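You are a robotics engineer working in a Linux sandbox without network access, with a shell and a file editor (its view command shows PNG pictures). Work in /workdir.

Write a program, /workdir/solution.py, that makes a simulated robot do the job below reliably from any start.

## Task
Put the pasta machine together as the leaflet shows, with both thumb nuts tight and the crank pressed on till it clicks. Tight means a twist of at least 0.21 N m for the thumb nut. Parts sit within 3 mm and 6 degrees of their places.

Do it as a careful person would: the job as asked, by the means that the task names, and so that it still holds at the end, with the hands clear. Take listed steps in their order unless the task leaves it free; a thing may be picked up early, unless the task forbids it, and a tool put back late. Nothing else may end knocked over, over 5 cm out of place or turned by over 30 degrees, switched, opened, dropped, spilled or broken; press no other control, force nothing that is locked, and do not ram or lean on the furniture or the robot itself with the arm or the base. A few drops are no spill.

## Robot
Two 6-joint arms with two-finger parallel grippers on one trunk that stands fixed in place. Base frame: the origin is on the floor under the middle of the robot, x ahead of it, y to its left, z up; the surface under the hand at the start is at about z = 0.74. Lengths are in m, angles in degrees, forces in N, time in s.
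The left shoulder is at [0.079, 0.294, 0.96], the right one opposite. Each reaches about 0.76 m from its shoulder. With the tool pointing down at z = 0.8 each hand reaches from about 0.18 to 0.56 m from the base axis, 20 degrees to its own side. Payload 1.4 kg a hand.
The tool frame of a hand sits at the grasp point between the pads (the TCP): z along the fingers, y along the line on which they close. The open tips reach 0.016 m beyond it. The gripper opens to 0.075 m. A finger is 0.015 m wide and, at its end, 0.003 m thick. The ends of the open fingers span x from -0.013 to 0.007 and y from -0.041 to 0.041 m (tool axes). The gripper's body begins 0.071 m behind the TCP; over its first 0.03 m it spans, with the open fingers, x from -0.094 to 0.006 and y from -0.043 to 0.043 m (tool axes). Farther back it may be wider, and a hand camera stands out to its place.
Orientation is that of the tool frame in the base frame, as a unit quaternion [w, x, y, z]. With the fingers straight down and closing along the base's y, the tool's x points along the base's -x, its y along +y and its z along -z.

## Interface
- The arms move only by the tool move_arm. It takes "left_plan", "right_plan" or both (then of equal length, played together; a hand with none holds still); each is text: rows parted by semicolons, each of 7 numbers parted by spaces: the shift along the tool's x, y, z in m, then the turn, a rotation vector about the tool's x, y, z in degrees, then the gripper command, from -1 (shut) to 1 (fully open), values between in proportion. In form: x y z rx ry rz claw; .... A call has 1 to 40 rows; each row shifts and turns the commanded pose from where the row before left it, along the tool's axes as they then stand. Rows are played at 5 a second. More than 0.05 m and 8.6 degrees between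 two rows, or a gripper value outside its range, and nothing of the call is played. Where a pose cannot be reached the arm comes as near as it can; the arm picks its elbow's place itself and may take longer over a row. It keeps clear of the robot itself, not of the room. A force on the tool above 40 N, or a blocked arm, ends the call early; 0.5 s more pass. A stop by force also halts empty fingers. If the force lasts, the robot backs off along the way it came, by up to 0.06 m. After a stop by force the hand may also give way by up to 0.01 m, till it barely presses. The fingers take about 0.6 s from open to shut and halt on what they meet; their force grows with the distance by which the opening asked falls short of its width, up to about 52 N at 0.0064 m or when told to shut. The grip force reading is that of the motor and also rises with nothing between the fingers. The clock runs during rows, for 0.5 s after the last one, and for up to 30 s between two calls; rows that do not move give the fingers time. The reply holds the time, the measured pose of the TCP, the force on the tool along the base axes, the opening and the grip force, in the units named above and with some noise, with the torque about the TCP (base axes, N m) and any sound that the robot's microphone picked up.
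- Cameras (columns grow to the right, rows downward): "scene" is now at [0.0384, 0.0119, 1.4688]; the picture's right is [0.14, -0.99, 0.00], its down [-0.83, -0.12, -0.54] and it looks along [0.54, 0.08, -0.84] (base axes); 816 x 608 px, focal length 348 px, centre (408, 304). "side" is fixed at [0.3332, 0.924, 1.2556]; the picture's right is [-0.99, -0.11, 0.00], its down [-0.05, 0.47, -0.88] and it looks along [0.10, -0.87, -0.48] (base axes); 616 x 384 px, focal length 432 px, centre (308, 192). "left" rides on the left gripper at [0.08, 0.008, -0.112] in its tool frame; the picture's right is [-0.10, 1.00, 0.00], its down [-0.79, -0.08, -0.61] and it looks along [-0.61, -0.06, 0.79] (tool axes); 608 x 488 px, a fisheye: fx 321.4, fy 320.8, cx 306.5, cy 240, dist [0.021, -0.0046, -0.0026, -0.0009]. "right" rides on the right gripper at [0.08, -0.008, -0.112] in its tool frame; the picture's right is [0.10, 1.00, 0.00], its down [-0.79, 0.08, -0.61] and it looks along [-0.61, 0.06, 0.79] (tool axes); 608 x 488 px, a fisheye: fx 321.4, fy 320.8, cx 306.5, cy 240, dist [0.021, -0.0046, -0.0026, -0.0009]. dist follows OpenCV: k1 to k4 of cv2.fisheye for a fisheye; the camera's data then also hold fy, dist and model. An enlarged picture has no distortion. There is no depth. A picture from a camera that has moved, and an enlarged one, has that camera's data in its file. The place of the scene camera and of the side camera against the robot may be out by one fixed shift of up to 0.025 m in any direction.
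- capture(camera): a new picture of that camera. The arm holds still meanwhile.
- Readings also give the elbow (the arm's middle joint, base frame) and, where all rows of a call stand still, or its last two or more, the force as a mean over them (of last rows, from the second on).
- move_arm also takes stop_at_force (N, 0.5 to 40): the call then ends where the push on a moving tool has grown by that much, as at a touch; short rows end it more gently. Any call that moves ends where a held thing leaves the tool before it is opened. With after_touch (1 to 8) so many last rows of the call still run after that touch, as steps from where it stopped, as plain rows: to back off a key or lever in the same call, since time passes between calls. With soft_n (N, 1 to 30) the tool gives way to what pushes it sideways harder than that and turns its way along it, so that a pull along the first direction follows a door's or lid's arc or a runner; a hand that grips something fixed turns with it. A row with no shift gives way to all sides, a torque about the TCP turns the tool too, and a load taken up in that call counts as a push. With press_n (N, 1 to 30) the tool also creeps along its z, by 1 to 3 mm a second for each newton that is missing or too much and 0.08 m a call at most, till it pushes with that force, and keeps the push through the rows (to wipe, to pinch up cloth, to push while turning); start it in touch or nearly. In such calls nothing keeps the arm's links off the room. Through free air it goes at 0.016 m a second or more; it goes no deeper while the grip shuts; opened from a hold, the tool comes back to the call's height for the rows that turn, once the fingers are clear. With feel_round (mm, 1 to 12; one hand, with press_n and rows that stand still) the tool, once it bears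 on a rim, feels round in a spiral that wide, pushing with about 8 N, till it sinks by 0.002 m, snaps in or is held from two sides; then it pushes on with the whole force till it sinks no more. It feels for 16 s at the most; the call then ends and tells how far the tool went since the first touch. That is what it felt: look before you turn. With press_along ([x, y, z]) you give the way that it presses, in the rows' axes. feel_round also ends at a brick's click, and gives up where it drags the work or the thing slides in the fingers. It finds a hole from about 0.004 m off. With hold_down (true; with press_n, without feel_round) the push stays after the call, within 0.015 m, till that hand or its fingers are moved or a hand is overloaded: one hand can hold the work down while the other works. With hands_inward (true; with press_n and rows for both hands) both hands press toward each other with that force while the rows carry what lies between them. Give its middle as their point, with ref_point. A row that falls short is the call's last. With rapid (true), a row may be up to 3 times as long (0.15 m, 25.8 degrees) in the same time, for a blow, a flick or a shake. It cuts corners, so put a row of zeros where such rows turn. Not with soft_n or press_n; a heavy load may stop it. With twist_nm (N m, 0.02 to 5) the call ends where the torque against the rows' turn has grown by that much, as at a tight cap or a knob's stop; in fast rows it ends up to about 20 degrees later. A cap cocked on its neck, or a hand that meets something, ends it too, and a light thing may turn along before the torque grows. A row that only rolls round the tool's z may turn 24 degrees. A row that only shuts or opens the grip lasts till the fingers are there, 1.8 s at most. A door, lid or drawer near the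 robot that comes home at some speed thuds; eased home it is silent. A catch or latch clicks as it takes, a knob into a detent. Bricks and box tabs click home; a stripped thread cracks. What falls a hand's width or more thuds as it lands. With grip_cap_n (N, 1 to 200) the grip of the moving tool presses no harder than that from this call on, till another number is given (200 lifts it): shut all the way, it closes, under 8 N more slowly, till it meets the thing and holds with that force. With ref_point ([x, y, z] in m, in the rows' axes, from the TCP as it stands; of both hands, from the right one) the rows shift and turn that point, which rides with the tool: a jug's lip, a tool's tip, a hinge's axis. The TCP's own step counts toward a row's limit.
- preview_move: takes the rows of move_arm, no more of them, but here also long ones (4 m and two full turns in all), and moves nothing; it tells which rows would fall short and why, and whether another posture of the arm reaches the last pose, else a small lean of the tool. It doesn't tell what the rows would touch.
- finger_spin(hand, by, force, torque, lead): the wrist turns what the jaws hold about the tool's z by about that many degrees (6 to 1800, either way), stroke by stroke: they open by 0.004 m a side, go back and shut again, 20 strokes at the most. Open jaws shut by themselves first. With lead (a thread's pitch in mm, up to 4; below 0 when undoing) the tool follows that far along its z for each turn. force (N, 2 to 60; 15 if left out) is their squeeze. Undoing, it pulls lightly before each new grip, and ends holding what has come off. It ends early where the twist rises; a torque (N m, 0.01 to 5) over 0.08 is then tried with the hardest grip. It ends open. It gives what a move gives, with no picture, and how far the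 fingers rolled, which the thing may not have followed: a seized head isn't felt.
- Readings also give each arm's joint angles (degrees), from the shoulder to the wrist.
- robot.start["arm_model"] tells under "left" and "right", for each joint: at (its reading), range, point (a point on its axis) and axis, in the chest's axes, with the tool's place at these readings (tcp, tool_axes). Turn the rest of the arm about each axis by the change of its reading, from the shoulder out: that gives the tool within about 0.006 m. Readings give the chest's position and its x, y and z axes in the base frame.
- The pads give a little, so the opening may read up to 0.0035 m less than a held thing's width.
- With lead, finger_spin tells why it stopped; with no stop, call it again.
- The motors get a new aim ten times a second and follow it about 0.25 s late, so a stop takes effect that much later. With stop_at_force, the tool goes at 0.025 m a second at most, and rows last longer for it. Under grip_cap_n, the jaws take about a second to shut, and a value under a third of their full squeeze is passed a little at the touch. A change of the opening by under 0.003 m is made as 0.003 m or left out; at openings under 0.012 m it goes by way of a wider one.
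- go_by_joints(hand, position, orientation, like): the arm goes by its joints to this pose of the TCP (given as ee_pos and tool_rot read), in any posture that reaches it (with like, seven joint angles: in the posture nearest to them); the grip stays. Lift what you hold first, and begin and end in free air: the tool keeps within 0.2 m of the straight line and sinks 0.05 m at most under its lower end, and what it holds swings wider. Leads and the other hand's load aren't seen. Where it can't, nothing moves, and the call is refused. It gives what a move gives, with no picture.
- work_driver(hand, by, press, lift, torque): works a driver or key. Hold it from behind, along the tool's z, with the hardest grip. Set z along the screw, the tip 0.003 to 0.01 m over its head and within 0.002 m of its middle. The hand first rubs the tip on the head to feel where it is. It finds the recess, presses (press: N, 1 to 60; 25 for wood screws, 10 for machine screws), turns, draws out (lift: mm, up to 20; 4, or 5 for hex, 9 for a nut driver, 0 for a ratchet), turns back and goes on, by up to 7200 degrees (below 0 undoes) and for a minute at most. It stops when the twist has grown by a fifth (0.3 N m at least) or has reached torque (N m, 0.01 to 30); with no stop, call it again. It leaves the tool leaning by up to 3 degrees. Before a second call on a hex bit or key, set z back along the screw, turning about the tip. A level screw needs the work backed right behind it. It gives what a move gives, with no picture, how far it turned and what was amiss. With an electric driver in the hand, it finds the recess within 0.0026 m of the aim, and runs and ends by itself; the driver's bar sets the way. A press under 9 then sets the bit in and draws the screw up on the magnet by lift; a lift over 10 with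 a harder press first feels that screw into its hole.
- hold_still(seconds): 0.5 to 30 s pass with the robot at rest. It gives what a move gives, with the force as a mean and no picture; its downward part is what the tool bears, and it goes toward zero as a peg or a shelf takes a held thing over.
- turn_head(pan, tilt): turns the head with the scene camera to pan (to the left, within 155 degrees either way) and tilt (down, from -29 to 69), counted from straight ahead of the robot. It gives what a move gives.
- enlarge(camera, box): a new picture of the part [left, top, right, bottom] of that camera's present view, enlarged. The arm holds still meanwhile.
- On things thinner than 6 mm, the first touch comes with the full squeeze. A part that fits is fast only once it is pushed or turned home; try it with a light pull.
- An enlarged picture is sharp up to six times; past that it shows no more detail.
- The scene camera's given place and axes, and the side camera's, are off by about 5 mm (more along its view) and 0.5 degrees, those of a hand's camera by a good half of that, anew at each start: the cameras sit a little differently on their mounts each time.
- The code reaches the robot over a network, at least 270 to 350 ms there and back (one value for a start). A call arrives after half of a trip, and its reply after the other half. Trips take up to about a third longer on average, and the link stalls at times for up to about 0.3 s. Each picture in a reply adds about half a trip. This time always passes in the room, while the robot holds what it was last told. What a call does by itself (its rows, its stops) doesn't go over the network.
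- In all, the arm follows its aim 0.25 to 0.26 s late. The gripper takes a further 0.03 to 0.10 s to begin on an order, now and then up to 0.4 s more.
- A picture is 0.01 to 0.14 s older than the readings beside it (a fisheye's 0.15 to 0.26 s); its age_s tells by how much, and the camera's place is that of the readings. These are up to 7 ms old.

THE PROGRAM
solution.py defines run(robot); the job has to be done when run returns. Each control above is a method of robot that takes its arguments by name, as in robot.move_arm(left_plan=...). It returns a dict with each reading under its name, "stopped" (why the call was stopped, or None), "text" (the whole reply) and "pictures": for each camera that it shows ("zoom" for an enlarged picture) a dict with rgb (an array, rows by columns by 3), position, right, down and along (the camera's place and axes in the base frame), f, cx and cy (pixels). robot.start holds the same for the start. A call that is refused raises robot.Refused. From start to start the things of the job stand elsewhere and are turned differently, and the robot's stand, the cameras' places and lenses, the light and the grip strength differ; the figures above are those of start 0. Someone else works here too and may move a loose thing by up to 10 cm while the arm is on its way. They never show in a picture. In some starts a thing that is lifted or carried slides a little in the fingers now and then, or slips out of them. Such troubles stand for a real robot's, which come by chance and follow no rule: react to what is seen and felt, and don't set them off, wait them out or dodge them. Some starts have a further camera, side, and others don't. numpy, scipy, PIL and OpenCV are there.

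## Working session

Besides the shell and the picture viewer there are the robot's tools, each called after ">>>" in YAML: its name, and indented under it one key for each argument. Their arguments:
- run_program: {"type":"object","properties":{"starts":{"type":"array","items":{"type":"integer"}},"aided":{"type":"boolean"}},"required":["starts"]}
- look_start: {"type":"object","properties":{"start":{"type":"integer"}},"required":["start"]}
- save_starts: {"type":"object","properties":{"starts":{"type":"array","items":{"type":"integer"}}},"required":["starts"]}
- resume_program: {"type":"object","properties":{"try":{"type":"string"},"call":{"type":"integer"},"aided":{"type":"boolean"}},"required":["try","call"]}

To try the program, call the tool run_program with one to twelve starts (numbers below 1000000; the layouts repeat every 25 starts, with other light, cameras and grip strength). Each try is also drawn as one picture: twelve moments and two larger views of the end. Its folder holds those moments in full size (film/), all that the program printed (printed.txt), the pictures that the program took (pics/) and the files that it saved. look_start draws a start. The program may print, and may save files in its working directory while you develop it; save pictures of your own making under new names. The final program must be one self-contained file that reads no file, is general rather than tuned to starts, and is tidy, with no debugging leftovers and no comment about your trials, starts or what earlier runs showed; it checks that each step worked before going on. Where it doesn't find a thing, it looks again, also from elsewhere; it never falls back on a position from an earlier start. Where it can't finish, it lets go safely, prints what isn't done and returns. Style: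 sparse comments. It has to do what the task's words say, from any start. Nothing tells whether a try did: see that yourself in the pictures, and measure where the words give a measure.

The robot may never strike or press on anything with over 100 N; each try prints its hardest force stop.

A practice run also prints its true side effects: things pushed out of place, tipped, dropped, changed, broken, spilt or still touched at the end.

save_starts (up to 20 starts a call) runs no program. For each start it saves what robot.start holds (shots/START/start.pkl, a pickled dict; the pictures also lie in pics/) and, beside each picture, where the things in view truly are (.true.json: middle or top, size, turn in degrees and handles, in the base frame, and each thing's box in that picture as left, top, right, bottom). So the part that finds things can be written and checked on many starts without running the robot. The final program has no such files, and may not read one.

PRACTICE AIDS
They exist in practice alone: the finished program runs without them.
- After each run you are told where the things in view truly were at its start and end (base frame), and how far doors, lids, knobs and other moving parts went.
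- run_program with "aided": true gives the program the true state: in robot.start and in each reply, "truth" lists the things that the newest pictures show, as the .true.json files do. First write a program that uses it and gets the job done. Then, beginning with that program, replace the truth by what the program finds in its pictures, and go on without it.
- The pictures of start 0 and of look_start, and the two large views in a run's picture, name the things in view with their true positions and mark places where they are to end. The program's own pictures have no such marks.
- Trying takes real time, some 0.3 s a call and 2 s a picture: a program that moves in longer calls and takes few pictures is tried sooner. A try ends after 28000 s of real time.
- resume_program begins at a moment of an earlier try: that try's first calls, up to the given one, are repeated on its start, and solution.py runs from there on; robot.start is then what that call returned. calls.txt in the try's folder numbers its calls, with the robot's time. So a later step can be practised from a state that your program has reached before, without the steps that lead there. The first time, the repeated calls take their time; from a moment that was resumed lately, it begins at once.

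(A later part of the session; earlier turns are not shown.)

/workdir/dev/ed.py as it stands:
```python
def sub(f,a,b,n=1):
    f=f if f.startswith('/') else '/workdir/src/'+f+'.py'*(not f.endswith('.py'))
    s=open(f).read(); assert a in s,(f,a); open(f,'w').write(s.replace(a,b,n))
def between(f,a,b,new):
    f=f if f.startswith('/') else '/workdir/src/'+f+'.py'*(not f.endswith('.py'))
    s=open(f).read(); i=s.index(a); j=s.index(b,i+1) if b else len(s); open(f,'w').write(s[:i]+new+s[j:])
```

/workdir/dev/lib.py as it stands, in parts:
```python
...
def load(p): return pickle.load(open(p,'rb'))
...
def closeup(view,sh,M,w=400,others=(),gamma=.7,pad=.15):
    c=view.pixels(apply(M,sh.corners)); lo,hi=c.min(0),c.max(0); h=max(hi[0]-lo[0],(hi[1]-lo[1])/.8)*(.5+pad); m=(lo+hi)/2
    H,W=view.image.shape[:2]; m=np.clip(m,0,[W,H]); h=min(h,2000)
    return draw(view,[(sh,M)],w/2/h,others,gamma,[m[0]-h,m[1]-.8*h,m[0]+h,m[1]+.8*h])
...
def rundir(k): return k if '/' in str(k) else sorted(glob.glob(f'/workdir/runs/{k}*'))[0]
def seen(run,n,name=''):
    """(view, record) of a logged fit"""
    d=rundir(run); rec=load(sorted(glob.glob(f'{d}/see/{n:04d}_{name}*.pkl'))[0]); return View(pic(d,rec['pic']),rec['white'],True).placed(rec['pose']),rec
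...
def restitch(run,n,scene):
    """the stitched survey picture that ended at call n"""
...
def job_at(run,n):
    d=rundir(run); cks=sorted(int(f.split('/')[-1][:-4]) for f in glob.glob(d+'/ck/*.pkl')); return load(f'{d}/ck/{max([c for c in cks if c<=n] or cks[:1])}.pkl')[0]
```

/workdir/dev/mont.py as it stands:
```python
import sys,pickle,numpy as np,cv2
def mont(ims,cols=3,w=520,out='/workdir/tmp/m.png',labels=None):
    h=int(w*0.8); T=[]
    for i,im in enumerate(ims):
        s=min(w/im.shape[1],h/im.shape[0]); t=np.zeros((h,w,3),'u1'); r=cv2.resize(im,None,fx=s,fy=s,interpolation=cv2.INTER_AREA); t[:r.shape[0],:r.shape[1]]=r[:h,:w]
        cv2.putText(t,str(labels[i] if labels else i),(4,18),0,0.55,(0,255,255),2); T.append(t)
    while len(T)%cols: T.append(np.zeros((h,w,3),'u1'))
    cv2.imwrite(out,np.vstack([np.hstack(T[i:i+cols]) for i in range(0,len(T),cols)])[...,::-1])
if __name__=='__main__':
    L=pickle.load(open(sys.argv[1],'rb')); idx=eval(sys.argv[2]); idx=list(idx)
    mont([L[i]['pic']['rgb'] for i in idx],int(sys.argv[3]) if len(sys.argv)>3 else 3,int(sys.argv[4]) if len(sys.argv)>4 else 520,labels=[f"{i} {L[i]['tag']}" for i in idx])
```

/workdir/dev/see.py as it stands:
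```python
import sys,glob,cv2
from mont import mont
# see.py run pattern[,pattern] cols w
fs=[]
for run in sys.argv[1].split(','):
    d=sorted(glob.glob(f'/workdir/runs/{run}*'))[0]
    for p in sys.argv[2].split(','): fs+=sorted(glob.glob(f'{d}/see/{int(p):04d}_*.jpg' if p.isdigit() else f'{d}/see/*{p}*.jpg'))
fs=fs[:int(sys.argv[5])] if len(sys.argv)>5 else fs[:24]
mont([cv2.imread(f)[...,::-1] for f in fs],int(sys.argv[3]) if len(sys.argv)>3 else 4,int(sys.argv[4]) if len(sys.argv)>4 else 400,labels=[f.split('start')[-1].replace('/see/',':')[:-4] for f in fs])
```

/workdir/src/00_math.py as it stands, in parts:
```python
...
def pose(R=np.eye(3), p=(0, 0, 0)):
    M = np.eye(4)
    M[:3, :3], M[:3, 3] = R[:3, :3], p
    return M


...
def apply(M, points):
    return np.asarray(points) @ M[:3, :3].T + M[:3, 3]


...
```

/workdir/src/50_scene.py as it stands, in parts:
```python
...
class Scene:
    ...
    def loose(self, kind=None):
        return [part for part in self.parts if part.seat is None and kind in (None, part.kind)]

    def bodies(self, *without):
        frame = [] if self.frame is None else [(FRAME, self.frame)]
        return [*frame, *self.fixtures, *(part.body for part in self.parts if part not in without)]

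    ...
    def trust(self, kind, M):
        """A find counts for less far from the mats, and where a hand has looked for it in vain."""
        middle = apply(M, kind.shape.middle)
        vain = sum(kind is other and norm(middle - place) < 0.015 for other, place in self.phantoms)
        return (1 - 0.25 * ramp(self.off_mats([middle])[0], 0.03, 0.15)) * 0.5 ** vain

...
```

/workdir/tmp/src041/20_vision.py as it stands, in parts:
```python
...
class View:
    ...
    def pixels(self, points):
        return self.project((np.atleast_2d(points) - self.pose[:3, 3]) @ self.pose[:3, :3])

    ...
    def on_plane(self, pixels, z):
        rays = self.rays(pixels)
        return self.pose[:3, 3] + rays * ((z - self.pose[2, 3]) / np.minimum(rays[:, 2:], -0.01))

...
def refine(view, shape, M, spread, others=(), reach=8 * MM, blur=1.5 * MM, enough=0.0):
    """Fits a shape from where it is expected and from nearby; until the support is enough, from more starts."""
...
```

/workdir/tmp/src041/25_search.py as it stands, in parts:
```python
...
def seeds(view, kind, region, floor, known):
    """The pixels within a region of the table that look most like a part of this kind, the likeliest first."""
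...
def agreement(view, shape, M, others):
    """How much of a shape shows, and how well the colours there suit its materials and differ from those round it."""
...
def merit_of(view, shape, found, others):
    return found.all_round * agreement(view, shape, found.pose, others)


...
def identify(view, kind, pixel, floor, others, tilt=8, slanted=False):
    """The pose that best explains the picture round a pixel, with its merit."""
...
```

```bash
cd /workdir; cat tmp/fake.out | uniq -c; grep -v " way " runs/042_start94/log.txt | cut -c1-190
```

```text
      1 13 calls 566 simtime 761 cpu 37 fitted 19
      1 19 calls 649 simtime 953 cpu 54 fitted 19
      1 0 calls 586 simtime 813 cpu 37 fitted 19
      1 1 calls 569 simtime 798 cpu 45 fitted 19
      1 24 calls 564 simtime 766 cpu 42 fitted 19
      1 18 calls 595 simtime 829 cpu 46 fitted 19
553 SETBACK the left arm was stopped: stopped in row 1 (left hand): the held thing left the tool; the commanded pose is now the measured one
553 SETBACK the keeper has slipped out of the hand
561 SURVEY [469.05 126.63] -93.55 guar0.63 feed1.01 keep0.47 cran0.47 nut0.66 nut0.39
561 plan gear side keeper [0.49 -0.07 0.75] 33.89 (0 276) True
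565 SEE spot keeper 0.64 0.61 [0.09 -2.74 1.41] 175.40
565 SETBACK the keeper lies otherwise than planned for
573 SURVEY [469.00 126.57] -93.56 guar0.63 feed1.01 keep0.64 cran0.46 nut0.64 nut0.38
573 plan gear side keeper [0.49 -0.07 0.76] 34.86 (0 318) True
577 SEE spot keeper 0.67 0.84 [-1.44 1.24 0.76] 174.96
577 SETBACK the keeper lies otherwise than planned for
585 SURVEY [468.95 126.56] -93.57 guar0.63 feed1.01 keep0.67 cran0.46 nut0.64 nut0.38
585 plan gear side keeper [0.49 -0.07 0.76] 36.37 (0 252) True
587 SEE spot keeper 0.66 0.73 [2.59 1.46 -1.56] 1.66
593 at grip [0.82 -0.62 -0.65] [0.08 0.18 -0.15 0.48 -0.19 -0.10]
594 gripped 13.40 14.00 [0.86 -0.82 -0.57]
596 lifted 13.40 [0.15 -0.51 0.29 -0.28 -0.15 -0.01] [1.70 -1.50 -1.10]
597 SEE held keeper 0.66 [1.02 -0.39 -2.20] [0.67 0.46 -0.64] 1.00 1
597 MARK taken t=1161 real=1390 cpu=50
599 SEE held keeper 0.80 [-0.08 0.02 -0.02] [0.06 -0.13 -0.14] 1.00 0.50
603 laid 0 [2.38 3.02 1.14]
605 MARK laid t=1179 real=1416 cpu=51
605 plan gear side keeper [0.48 0.42 0.80] 13.11 (0 94) True
607 SEE spot keeper 0.88 0.92 [4.53 2.27 -0.53] 0.86
612 at grip [-1.11 -0.23 0.33] [0.16 0.10 0.27 -0.17 0.10 0.09]
613 gripped 26.60 27.00 [-1.29 -0.72 0.21]
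615 lifted 26.60 [0.27 -0.58 0.09 0.00 0.07 -0.04] [0.40 -0.20 -0.60]
616 SEE held keeper 0.87 [-0.84 -0.30 1.59] [-0.29 -0.92 -0.25] 1.00 1
616 MARK taken t=1199 real=1439 cpu=55
618 SEE held keeper 0.76 [0.04 0.00 -0.40] [-0.07 0.49 0.07] 1.00 0.50
621 laid 0 [2.73 -0.43 0.80]
623 MARK laid t=1213 real=1460 cpu=55
623 plan gear side keeper [0.51 0.45 0.76] 0.45 (0 88) False
626 SEE spot keeper 0.48 0.55 [3.74 -1.10 0.26] 0.44
631 at grip [0.14 0.12 -0.35] [0.17 -0.00 0.33 -0.21 -0.10 -0.12]
632 gripped 26.40 27.00 [-0.14 0.63 0.21]
633 lifted 26.40 [0.17 -0.38 0.33 -0.11 -0.08 -0.05] [0.70 -0.20 -1.70]
634 SEE held keeper 0.76 [-0.44 -0.31 -0.36] [0.08 0.23 -0.14] 1.00 1
634 MARK taken t=1234 real=1485 cpu=60
634 shortfall 0
636 SEE held keeper 0.65 [-0.16 -0.03 0.11] [0.01 0.07 -0.00] 1.00 0.50
636 SEE aim 0.53 [0.60 2.01 0.53] [-0.20 -0.07 0.11]
640 hover 26.57 [0.24 0.34 0.00] [-0.00 -0.05 -0.20 0.16 0.03 -0.30]
641 SEE held keeper 0.71 [0.05 0.01 0.04] [0.06 -0.10 -0.06] 1.00 0.50
641 SEE aim 0.52 [-0.92 -1.53 -0.06] [0.17 0.04 -0.21]
641 MARK hover t=1243 real=1501 cpu=61
642 peck 0 13.00 -> 16.52 [-0.00 0.00 0.00] [0.88 0.44 0.00] [0.08 0.03 -0.04]
643 peck 1 9.52 -> 11.78 [0.46 0.42 0.00] [1.33 0.09 0.00] [0.25 0.08 0.36]
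644 peck 1 -5.00 -> -0.47 [0.46 0.42 0.00] [1.10 0.30 0.00] [0.38 0.13 0.38]
645 shove -0.62 [1.09 0.18 0.00]
646 SEE held keeper 0.71 [-0.00 -0.02 0.05] [0.15 0.13 -0.04] 0.95 0.41
646 SEE aim 0.53 [-0.52 -0.27 -0.38] [-0.06 -0.03 -0.03]
646 home? -0.27 [0.81 0.67 0.00]
650 SEE seated gear side keeper 0.76 [0.61 0.39 -0.38] [0.23 0.07 -0.06] 0.96
650 MARK gear side keeper t=1257 real=1531 cpu=62
651 UNDONE ()
651 MARK end t=1263 real=1535 cpu=62
651 mem 324
```

View /workdir/runs/042_start94/film.png

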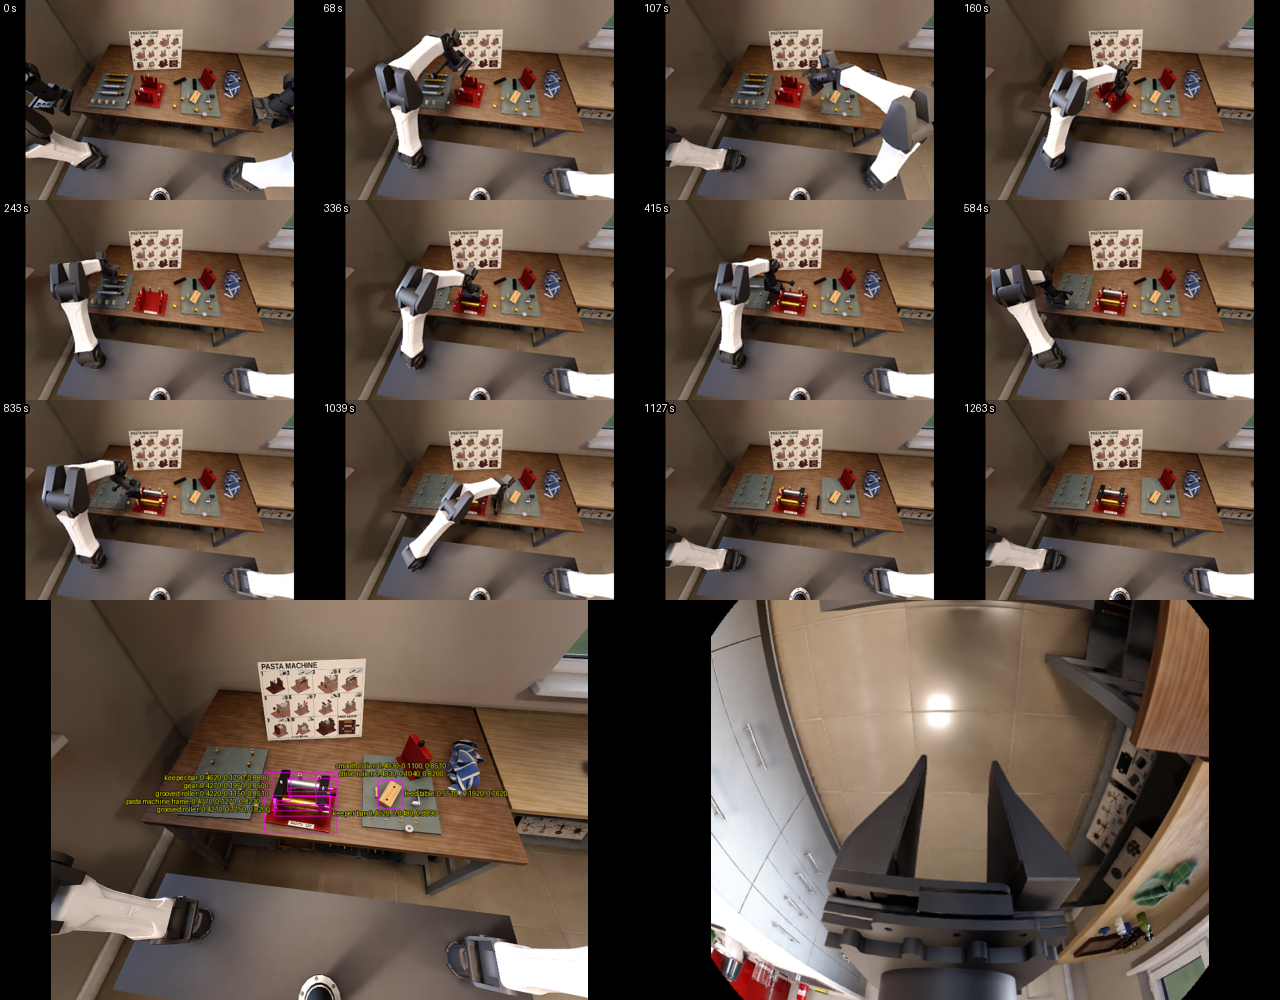

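```bash
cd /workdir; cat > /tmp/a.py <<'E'
from lib import *
from multiprocessing import Pool
cv2.setNumThreads(1)
kind=KINDS['keeper']
def one(f):
    run=f.split('/')[3]; n=int(f.split('/')[-1][:4]); rec=load(f)
    if rec['items'][0][0] is not kind.shape: return
    v,rec=seen(run,n,'spot'); M=rec['items'][0][1]; others=rec['others']; sc=job_at(run,n).scene
    out=[]
    allr=kind.rests
    pixel=v.pixels(apply(M,kind.shape.middle))[0]
    for r in allr[:3]:
        kind.rests=[r]; m,N=identify(v,kind,pixel,sc.floor,others); out.append(m)
    kind.rests=allr
    f0=refine(v,kind.shape,M,(12,12,2,6,6,8),others,.018,enough=.55)
    return run,n,np.round(M[2,:3],2),round(merit_of(v,kind.shape,f0,others),2),np.round(out,2)
fs=[f for f in sorted(glob.glob('/workdir/runs/04[01]_start*/see/*_spot.pkl')) if not ('start94' in f and int(f.split('/')[-1][:4])>600) and not ('start63' in f)]
fs=[f for f in fs if load(f)['items'][0][0] is kind.shape]
for r in Pool(2).map(one,fs): print(*r)
E
timeout 560 ./py /tmp/a.py
```

```text
040_start50 540 [-0.01 -0.    1.  ] 0.69 [0.71 0.35 0.5 ]
040_start50 589 [-0.01  0.01  1.  ] 0.44 [0.35 0.23 0.32]
040_start50 611 [0.05 0.11 0.99] 0.46 [0.27 0.31 0.26]
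040_start50 648 [0.01 0.   1.  ] 0.3 [0.27 0.15 0.5 ]
040_start50 674 [-0.02  0.02  1.  ] 0.53 [0.44 0.42 0.42]
040_start50 686 [-0.01  0.02  1.  ] 0.55 [0.48 0.39 0.43]
040_start50 705 [0.   0.01 1.  ] 0.41 [0.29 0.25 0.26]
040_start50 725 [ 0.   -0.04  1.  ] 0.41 [0.29 0.3  0.3 ]
040_start51 413 [-0.    0.01  1.  ] 0.69 [0.71 0.39 0.6 ]
040_start51 443 [-0.02 -0.    1.  ] 0.48 [0.53 0.25 0.36]
040_start54 371 [-0. -0.  1.] 0.72 [0.74 0.58 0.65]
040_start54 395 [-0. -0.  1.] 0.75 [0.77 0.26 0.59]
040_start55 440 [-0.01  0.    1.  ] 0.54 [0.55 0.07 0.35]
040_start55 470 [-0.01 -0.    1.  ] 0.64 [0.5  0.12 0.36]
040_start68 473 [-0.01  0.    1.  ] 0.72 [0.74 0.31 0.58]
040_start68 503 [-0.21 -0.1   0.97] 0.45 [0.3  0.21 0.29]
040_start68 521 [-0.21 -0.09  0.97] 0.52 [0.28 0.21 0.23]
040_start71 402 [-0.01  0.    1.  ] 0.67 [0.69 0.6  0.6 ]
040_start71 429 [-0.  0.  1.] 0.4 [0.42 0.28 0.29]
040_start73 461 [-0.01 -0.02  1.  ] 0.55 [0.62 0.41 0.51]
040_start73 489 [-0.  0.  1.] 0.68 [0.7  0.36 0.4 ]
041_start78 439 [-0. -0.  1.] 0.73 [0.76 0.33 0.45]
041_start78 465 [-0.03  0.    1.  ] 0.56 [0.62 0.35 0.42]
041_start79 402 [-0.  0.  1.] 0.63 [0.64 0.65 0.57]
041_start79 430 [-0.   -0.01  1.  ] 0.63 [0.66 0.32 0.5 ]
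041_start82 393 [-0.02  0.01  1.  ] 0.42 [0.5  0.3  0.44]
041_start82 418 [-0.02 -0.02  1.  ] 0.49 [0.52 0.42 0.47]
041_start91 477 [-0.01 -0.01  1.  ] 0.53 [0.55 0.29 0.38]
041_start91 503 [-0.01 -0.03  1.  ] 0.28 [0.32 0.23 0.29]
041_start93 466 [-0.01  0.    1.  ] 0.74 [0.75 0.45 0.56]
041_start93 496 [-0.23 -0.1   0.97] 0.53 [0.43 0.21 0.25]
041_start94 471 [-0.  0.  1.] 0.55 [0.56 0.45 0.41]
041_start94 498 [-0.05 -0.11  0.99] 0.63 [0.65 0.32 0.37]
041_start94 510 [ 0.01 -0.12  0.99] 0.6 [0.64 0.28 0.34]
041_start94 521 [ 0.01 -0.12  0.99] 0.42 [0.47 0.11 0.21]
041_start94 541 [0. 0. 1.] 0.56 [0.48 0.28 0.38]
041_start94 565 [0.09 0.17 0.98] 0.3 [0.28 0.72 0.24]
041_start94 578 [-0.74 -0.1   0.67] 0.3 [0.22 0.53 0.21]
041_start94 582 [-0.   -0.03  1.  ] 0.15 [0.17 0.2  0.17]
041_start94 591 [-0.37 -0.56  0.74] 0.3 [0.07 0.1  0.08]
041_start94 592 [0.12 0.01 0.99] 0.13 [0.13 0.16 0.12]
041_start94 595 [ 0.03 -0.03  1.  ] 0.34 [0.31 0.37 0.21]
041_start94 596 [ 0.05 -0.18  0.98] 0.17 [0.18 0.16 0.09]
041_start94 600 [-0.06 -0.04  1.  ] 0.14 [0.17 0.43 0.14]
041_start98 435 [0.   0.01 1.  ] 0.7 [0.73 0.47 0.61]
041_start98 460 [-0.01 -0.01  1.  ] 0.55 [0.6  0.38 0.46]
041_start98 482 [-0.01  0.01  1.  ] 0.55 [0.59 0.5  0.37]
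```

```bash
cd /workdir; grep -E "SETBACK|spot keeper|MARK" runs/040_start50/log.txt | sed -n '/^5[34]/,$p' | cut -c1-140 | head -40; grep -E "SETBACK|spot keeper|plan" runs/040_start63/log.txt | awk '$1>440' | head -24 | cut -c1-140; cd dev; rm -f ../tmp/m.png; python3 see.py 040_start50 "*0611_spot*,*0648_spot*,*0674_spot*" 3 420
```

```text
537 MARK front crank side block t=1000 real=1199 cpu=176
540 SEE spot keeper 0.72 0.74 [1.34 -1.44 -6.15] 0.52
548 MARK taken t=1016 real=1212 cpu=177
556 MARK hover t=1027 real=1224 cpu=178
565 MARK gear side keeper t=1041 real=1244 cpu=179
577 MARK taken t=1059 real=1262 cpu=181
586 MARK laid t=1074 real=1274 cpu=181
589 SEE spot keeper 0.47 0.62 [-3.32 -2.48 -4.64] 0.98
597 SETBACK the keeper was not gripped
611 SEE spot keeper 0.47 0.62 [-2.64 -3.27 -6.24] 1.50
620 MARK taken t=1136 real=1341 cpu=201
622 SETBACK the right arm was stopped: stopped in row 5 (right hand): the held thing left the tool; the commanded pose is now the measured o
622 SETBACK the keeper has slipped out of the hand
635 SETBACK the right arm was stopped: something is in its way
648 SEE spot keeper 0.37 0.49 [0.84 -1.70 -2.51] 1.00
658 MARK taken t=1221 real=1439 cpu=233
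660 SETBACK the right arm was stopped: stopped in row 4 (right hand): the held thing left the tool; the commanded pose is now the measured o
660 SETBACK the keeper has slipped out of the hand
674 SEE spot keeper 0.65 0.48 [-6.06 -9.62 -4.44] 2.84
674 SETBACK the keeper lies otherwise than planned for
686 SEE spot keeper 0.55 0.56 [6.44 8.85 -4.19] 0.92
693 SETBACK the keeper was not gripped
705 SEE spot keeper 0.43 0.56 [-2.33 -4.93 -6.26] 1.42
712 SETBACK the right arm was stopped: stopped in row 4 (right hand): the held thing left the tool; the commanded pose is now the measured o
712 SETBACK the keeper has slipped out of the hand
725 SEE spot keeper 0.32 0.42 [-2.75 -3.02 -4.31] 1.22
734 MARK taken t=1387 real=1636 cpu=299
743 MARK hover t=1400 real=1651 cpu=300
751 MARK crank side keeper t=1412 real=1671 cpu=301
761 MARK taken t=1434 real=1686 cpu=301
768 MARK hover t=1444 real=1698 cpu=303
774 MARK crank side nut t=1454 real=1712 cpu=303
890 MARK tightened t=1696 real=2072 cpu=305
901 MARK taken t=1716 real=2087 cpu=306
908 MARK hover t=1729 real=2104 cpu=307
914 MARK gear side nut t=1739 real=2121 cpu=308
1038 MARK tightened t=1997 real=2548 cpu=310
1090 MARK taken t=2082 real=2636 cpu=314
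1099 MARK hover t=2095 real=2653 cpu=315
1108 MARK feed table t=2109 real=2680 cpu=317
519 SETBACK no way to fit the front crank side block
607 SETBACK no way to fit the front crank side block
695 SETBACK no way to fit the front crank side block
783 plan front crank side block [0.26 0.35 0.76] 1.09 (0 1) False
785 SETBACK the block is not where it was seen
846 plan front crank side block [0.18 -0.34 0.75] 26.64 (1 25) True
848 SETBACK the block lies otherwise than planned for
902 SETBACK no way to fit the front crank side block
932 SETBACK no way to fit the front crank side block
952 plan front crank side block [0.24 0.46 0.76] 1.06 (0 1) False
954 SETBACK the block is not where it was seen
1015 plan front crank side block [0.18 -0.34 0.75] 32.69 (1 25) True
1017 SETBACK the block lies otherwise than planned for
1047 plan front crank side block [0.20 0.19 0.75] 13.26 (0 4) True
1051 SETBACK the block is not where it was seen
1071 plan front crank side block [0.14 0.45 0.75] 5.67 (0 75) False
1074 SETBACK the block lies otherwise than planned for
1112 plan front crank side block [0.40 0.18 0.75] 4.19 (0 1) False
1115 SETBACK the block is not where it was seen
```

View /workdir/tmp/m.png

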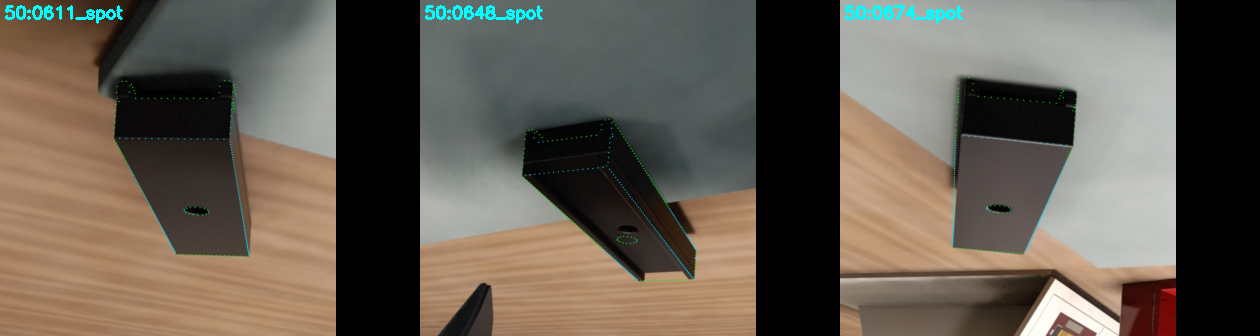

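```bash
cd /workdir; cat > /tmp/e.py <<'E'
from ed import *
sub('25_search','''    return found.all_round * agreement(view, shape, found.pose, others)
''','''    unusual = shape is SHAPES["keeper"] and found.pose[2, 2] < 0.5
    return found.all_round * agreement(view, shape, found.pose, others) * (1 - 0.15 * unusual)
''')
E
./py /tmp/e.py; cat dev/t_survey.py
```

```text
from lib import *
from multiprocessing import Pool
cv2.setNumThreads(1)
def first_survey(run):
    return int(next(l for l in open(rundir(run)+'/log.txt') if ' SURVEY ' in l).split()[0])
def one(run):
    s=int(run.split('start')[1])%25; n=first_survey(run); sc=job_at(run,0).scene
    sc.parts=[]; sc.phantoms=[]; v=restitch(run,n,sc); t=time.time(); sc.read(v,[]); C=true_frame(s)@inv(sc.frame); errs=[]
    ref=[([k for k in PARTS if k in t_['name']],t_['centre']) for t_ in truth(s)]
    ref=[(k[0],c) for k,c in ref if k]
    if os.path.exists(f'/workdir/data/scene{s}.pkl'):
        o=load(f'/workdir/data/scene{s}.pkl'); D=true_frame(s)@inv(o.frame); have={k for k,_ in ref}
        ref+=[(p.kind.name,apply(D,p.middle)) for p in o.parts if p.kind.name not in have]
    for k,c in ref:
        d=min([norm(apply(C,p.middle)-c) for p in sc.parts if p.kind.name==k]+[9])
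        if d>.009: errs.append((k[:5],int(d*1e3)))
    low=' '.join(f'{k[:2]}{100*min([p.merit for p in sc.loose(KINDS[k])]+[9]):.0f}' for k in PARTS)
    print(run,s,len(sc.parts),'%.0fs'%(time.time()-t),low,errs,flush=True)
    im=draw(v,[p.body for p in sc.parts],1,[(FRAME,sc.frame)]+sc.fixtures,.75)
    cv2.imwrite(f'/workdir/tmp/sv_{run}.jpg',im[...,::-1]); pickle.dump(sc,open(f'/workdir/tmp/sv_{run}.pkl','wb'))
if __name__=='__main__':
    runs=sorted(d.split('/')[-1] for p in sys.argv[1].split(',') for d in glob.glob(f'/workdir/runs/{p}*'))
    Pool(2).map(one,runs,1)
```

```bash
cd /workdir; sed -i "s/    print(run,s,len(sc.parts),'%.0fs'%(time.time()-t),low,errs,flush=True)/    print(run,s,len(sc.parts),'%.0fs'%(time.time()-t),low,errs,[round(p.pose[2,2],1).item() for p in sc.loose(KINDS['keeper'])],flush=True)/" dev/t_survey.py; cd dev; timeout 570 ../py t_survey.py 041,040,039
```

```text
039_start36 11 19 45s gu47 gr51 fe20 ke63 dr44 sm39 bl68 ge29 cr30 nu42 [] [1.0, 1.0]
039_start35 10 19 66s gu41 gr38 fe84 ke73 dr45 sm33 bl75 ge39 cr22 nu42 [] [1.0, 1.0]
039_start37 12 19 50s gu55 gr37 fe88 ke67 dr43 sm29 bl68 ge30 cr26 nu52 [] [1.0, 1.0]
039_start39 14 19 48s gu54 gr45 fe88 ke40 dr45 sm37 bl65 ge46 cr21 nu44 [] [1.0, 1.0]
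039_start42 17 19 38s gu51 gr47 fe62 ke57 dr45 sm30 bl67 ge27 cr28 nu47 [('gear', 53)] [1.0, 1.0]
039_start40 15 19 63s gu53 gr39 fe56 ke30 dr34 sm30 bl67 ge43 cr21 nu24 [] [1.0, 0.9]
039_start45 20 19 58s gu50 gr37 fe76 ke48 dr42 sm29 bl23 ge24 cr38 nu29 [] [1.0, 1.0]
039_start47 22 19 53s gu52 gr44 fe40 ke61 dr46 sm36 bl31 ge26 cr30 nu26 [] [1.0, 1.0]
040_start51 1 19 38s gu54 gr47 fe41 ke60 dr53 sm38 bl56 ge21 cr33 nu45 [] [1.0, 1.0]
040_start50 0 19 51s gu61 gr48 fe67 ke40 dr50 sm37 bl50 ge31 cr31 nu50 [('keepe', 210)] [1.0, -0.2]
040_start55 5 19 47s gu50 gr45 fe85 ke62 dr45 sm29 bl67 ge34 cr31 nu36 [] [1.0, 1.0]
040_start54 4 19 72s gu32 gr43 fe58 ke63 dr51 sm36 bl72 ge31 cr39 nu44 [] [1.0, 1.0]
040_start68 18 19 42s gu52 gr44 fe94 ke55 dr48 sm34 bl73 ge31 cr29 nu26 [] [1.0, 1.0]
040_start63 13 18 63s gu65 gr48 fe42 ke46 dr43 sm37 bl77 ge18 cr25 nu42 [('block', 79)] [1.0, 1.0]
040_start71 21 19 47s gu55 gr36 fe79 ke61 dr44 sm32 bl47 ge34 cr43 nu45 [] [1.0, 1.0]
040_start73 23 19 59s gu69 gr46 fe39 ke66 dr38 sm28 bl31 ge20 cr24 nu19 [('nut', 546)] [1.0, 1.0]
041_start78 3 19 30s gu63 gr47 fe82 ke70 dr60 sm47 bl62 ge31 cr38 nu50 [] [1.0, 1.0]
041_start82 7 19 34s gu48 gr47 fe83 ke61 dr46 sm32 bl60 ge30 cr31 nu51 [] [1.0, 1.0]
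041_start79 4 19 65s gu22 gr39 fe81 ke66 dr47 sm30 bl68 ge38 cr36 nu46 [('guard', 86)] [1.0, 1.0]
041_start88 13 18 45s gu54 gr48 fe88 ke59 dr46 sm36 bl72 ge35 cr24 nu47 [('block', 80)] [1.0, 1.0]
041_start91 16 19 47s gu55 gr45 fe41 ke52 dr51 sm34 bl26 ge32 cr37 nu51 [('gear', 54)] [1.0, 1.0]
```

```bash
cd /workdir; grep SURVEY runs/040_start50/log.txt | head -2; grep SURVEY runs/041_start79/log.txt | head -3; cat > /tmp/a.py <<'E'
from lib import *
ims=[]
for run,k in (('040_start50','keeper'),('041_start79','guard')):
    sc=load(f'/workdir/tmp/sv_{run}.pkl'); n=int(next(l for l in open(rundir(run)+'/log.txt') if ' SURVEY ' in l).split()[0]); v=restitch(run,n,sc)
    for p in sc.loose(KINDS[k]): print(p.middle,p.merit,p.pose[2,:3]); ims.append(cv2.resize(closeup(v,*p.body,420,pad=.8),(420,336)))
cv2.imwrite('/workdir/tmp/m.png',np.hstack(ims)[...,::-1])
E
./py /tmp/a.py
```

```text
12 SURVEY [525.42 72.29] -84.32 guar0.67 groo0.51 groo0.45 feed0.70 keep0.65 keep0.65 driv0.52 smoo0.35 bloc0.72 bloc0.70 bloc0.70 bloc0.50 gear0.39 gear0.36 gear0.34 gear0.30 cran0.34 nut0.51 nut0.50
119 SURVEY [439.96 52.46] 92.60 guar0.73 groo0.56 groo0.52 feed0.85 keep0.76 keep0.71 driv0.56 smoo0.40 bloc0.79 bloc0.78 bloc0.76 bloc0.57 gear0.45 gear0.44 gear0.42 gear0.40 cran0.42 nut0.60 nut0.58
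21 SURVEY [373.95 429.66] -112.41 guar0.58 groo0.40 groo0.39 feed0.84 keep0.72 keep0.67 driv0.47 smoo0.30 bloc0.82 bloc0.72 bloc0.72 bloc0.72 gear0.62 gear0.46 gear0.43 gear0.37 cran0.31 nut0.47 nut0.46
898 SURVEY [374.03 429.61] -112.38 cran0.30
[ 0.6105 -0.1122  0.7591] 0.5576441204167436 [-0.0022 -0.0088  1.    ]
[ 0.2759 -0.0118  0.7536] 0.39735824982322665 [-0.9831 -0.0014 -0.1829]
[0.7541 0.1876 0.7716] 0.21577479109113115 [-0.9864  0.0961  0.1334]
```

View /workdir/tmp/m.png

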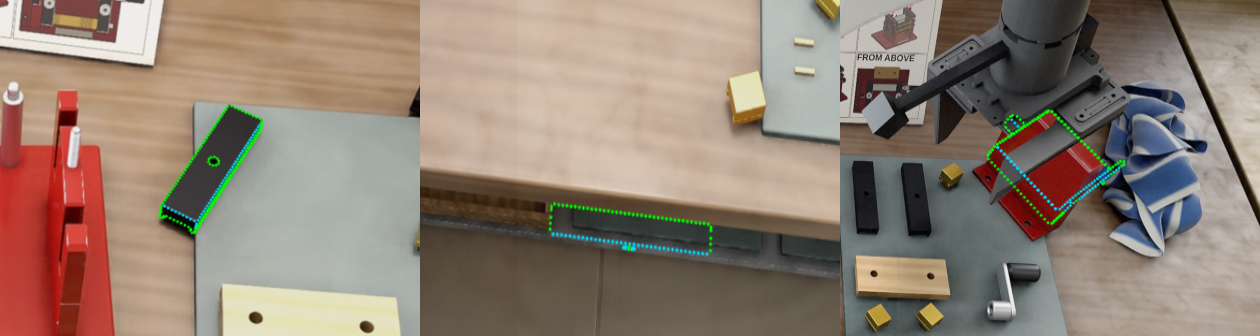

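```bash
cd /workdir/dev; SRC=/workdir/tmp/src041 ../py t_survey.py 040_start50; cat > /tmp/a.py <<'E'
from lib import *
import lib
run='040_start50'; sc=job_at(run,0).scene; sc.parts=[]; v=restitch(run,12,sc); kind=KINDS['keeper']
old=load('/workdir/tmp/sv_040_start50.pkl'); sc.parts=[p for p in old.parts if p.kind.name in('guard','grooved roller','feed table')]
print([p.middle for p in old.loose(kind)])
known=sc.bodies()
for px in itertools.islice(seeds(v,kind,sc.region,sc.floor,known),8):
    m,M=identify(v,kind,px,sc.floor,known); print(px,v.on_plane(px,MAT_Z)[0],round(m,2),None if M is None else (apply(M,kind.shape.middle),M[2,:3]), None if M is None else sc.trust(kind,M))
E
../py /tmp/a.py
```

```text
040_start50 0 19 36s gu61 gr48 fe67 ke34 dr50 sm37 bl50 ge31 cr31 nu50 [] [1.0, 1.0]
[array([ 0.6105, -0.1122,  0.7591]), array([ 0.6771, -0.313 ,  0.7561])]
[2132.  384.] [ 0.6889 -0.2974  0.749 ] 0.34 (array([ 0.6771, -0.313 ,  0.7561]), array([-0.0244,  0.0011,  0.9997])) 1.0
[1836.  432.] [ 0.6352 -0.1214  0.749 ] 0.56 (array([ 0.6105, -0.1122,  0.7591]), array([-0.0022, -0.0088,  1.    ])) 1.0
[780. 652.] [0.432 0.436 0.749] 0.11 (array([0.4422, 0.41  , 0.762 ]), array([-0.9756,  0.0397,  0.2159])) 1.0
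[1800.  488.] [ 0.5923 -0.1002  0.749 ] 0.56 (array([ 0.6105, -0.1122,  0.7591]), array([-0.0022, -0.0087,  1.    ])) 1.0
[2732. 1132.] [ 0.2779 -0.5049  0.749 ] 0.05 (array([ 0.2782, -0.505 ,  0.7536]), array([-1.    ,  0.0038,  0.0039])) 0.7561038967328014
[744. 536.] [0.5024 0.483  0.749 ] 0.09 (array([0.5042, 0.4413, 0.7623]), array([-0.9681, -0.1013,  0.2294])) 1.0
[2240.  664.] [ 0.4989 -0.3294  0.749 ] 0.1 (array([ 0.4945, -0.3265,  0.8023]), array([-0.0231,  0.9995, -0.0209])) 0.9513543332008509
[1596. 1016.] [ 0.2809 -0.0054  0.749 ] 0.48 (array([ 0.2759, -0.0118,  0.7536]), array([-0.9831, -0.0014, -0.1829])) 0.8344035976252726
```

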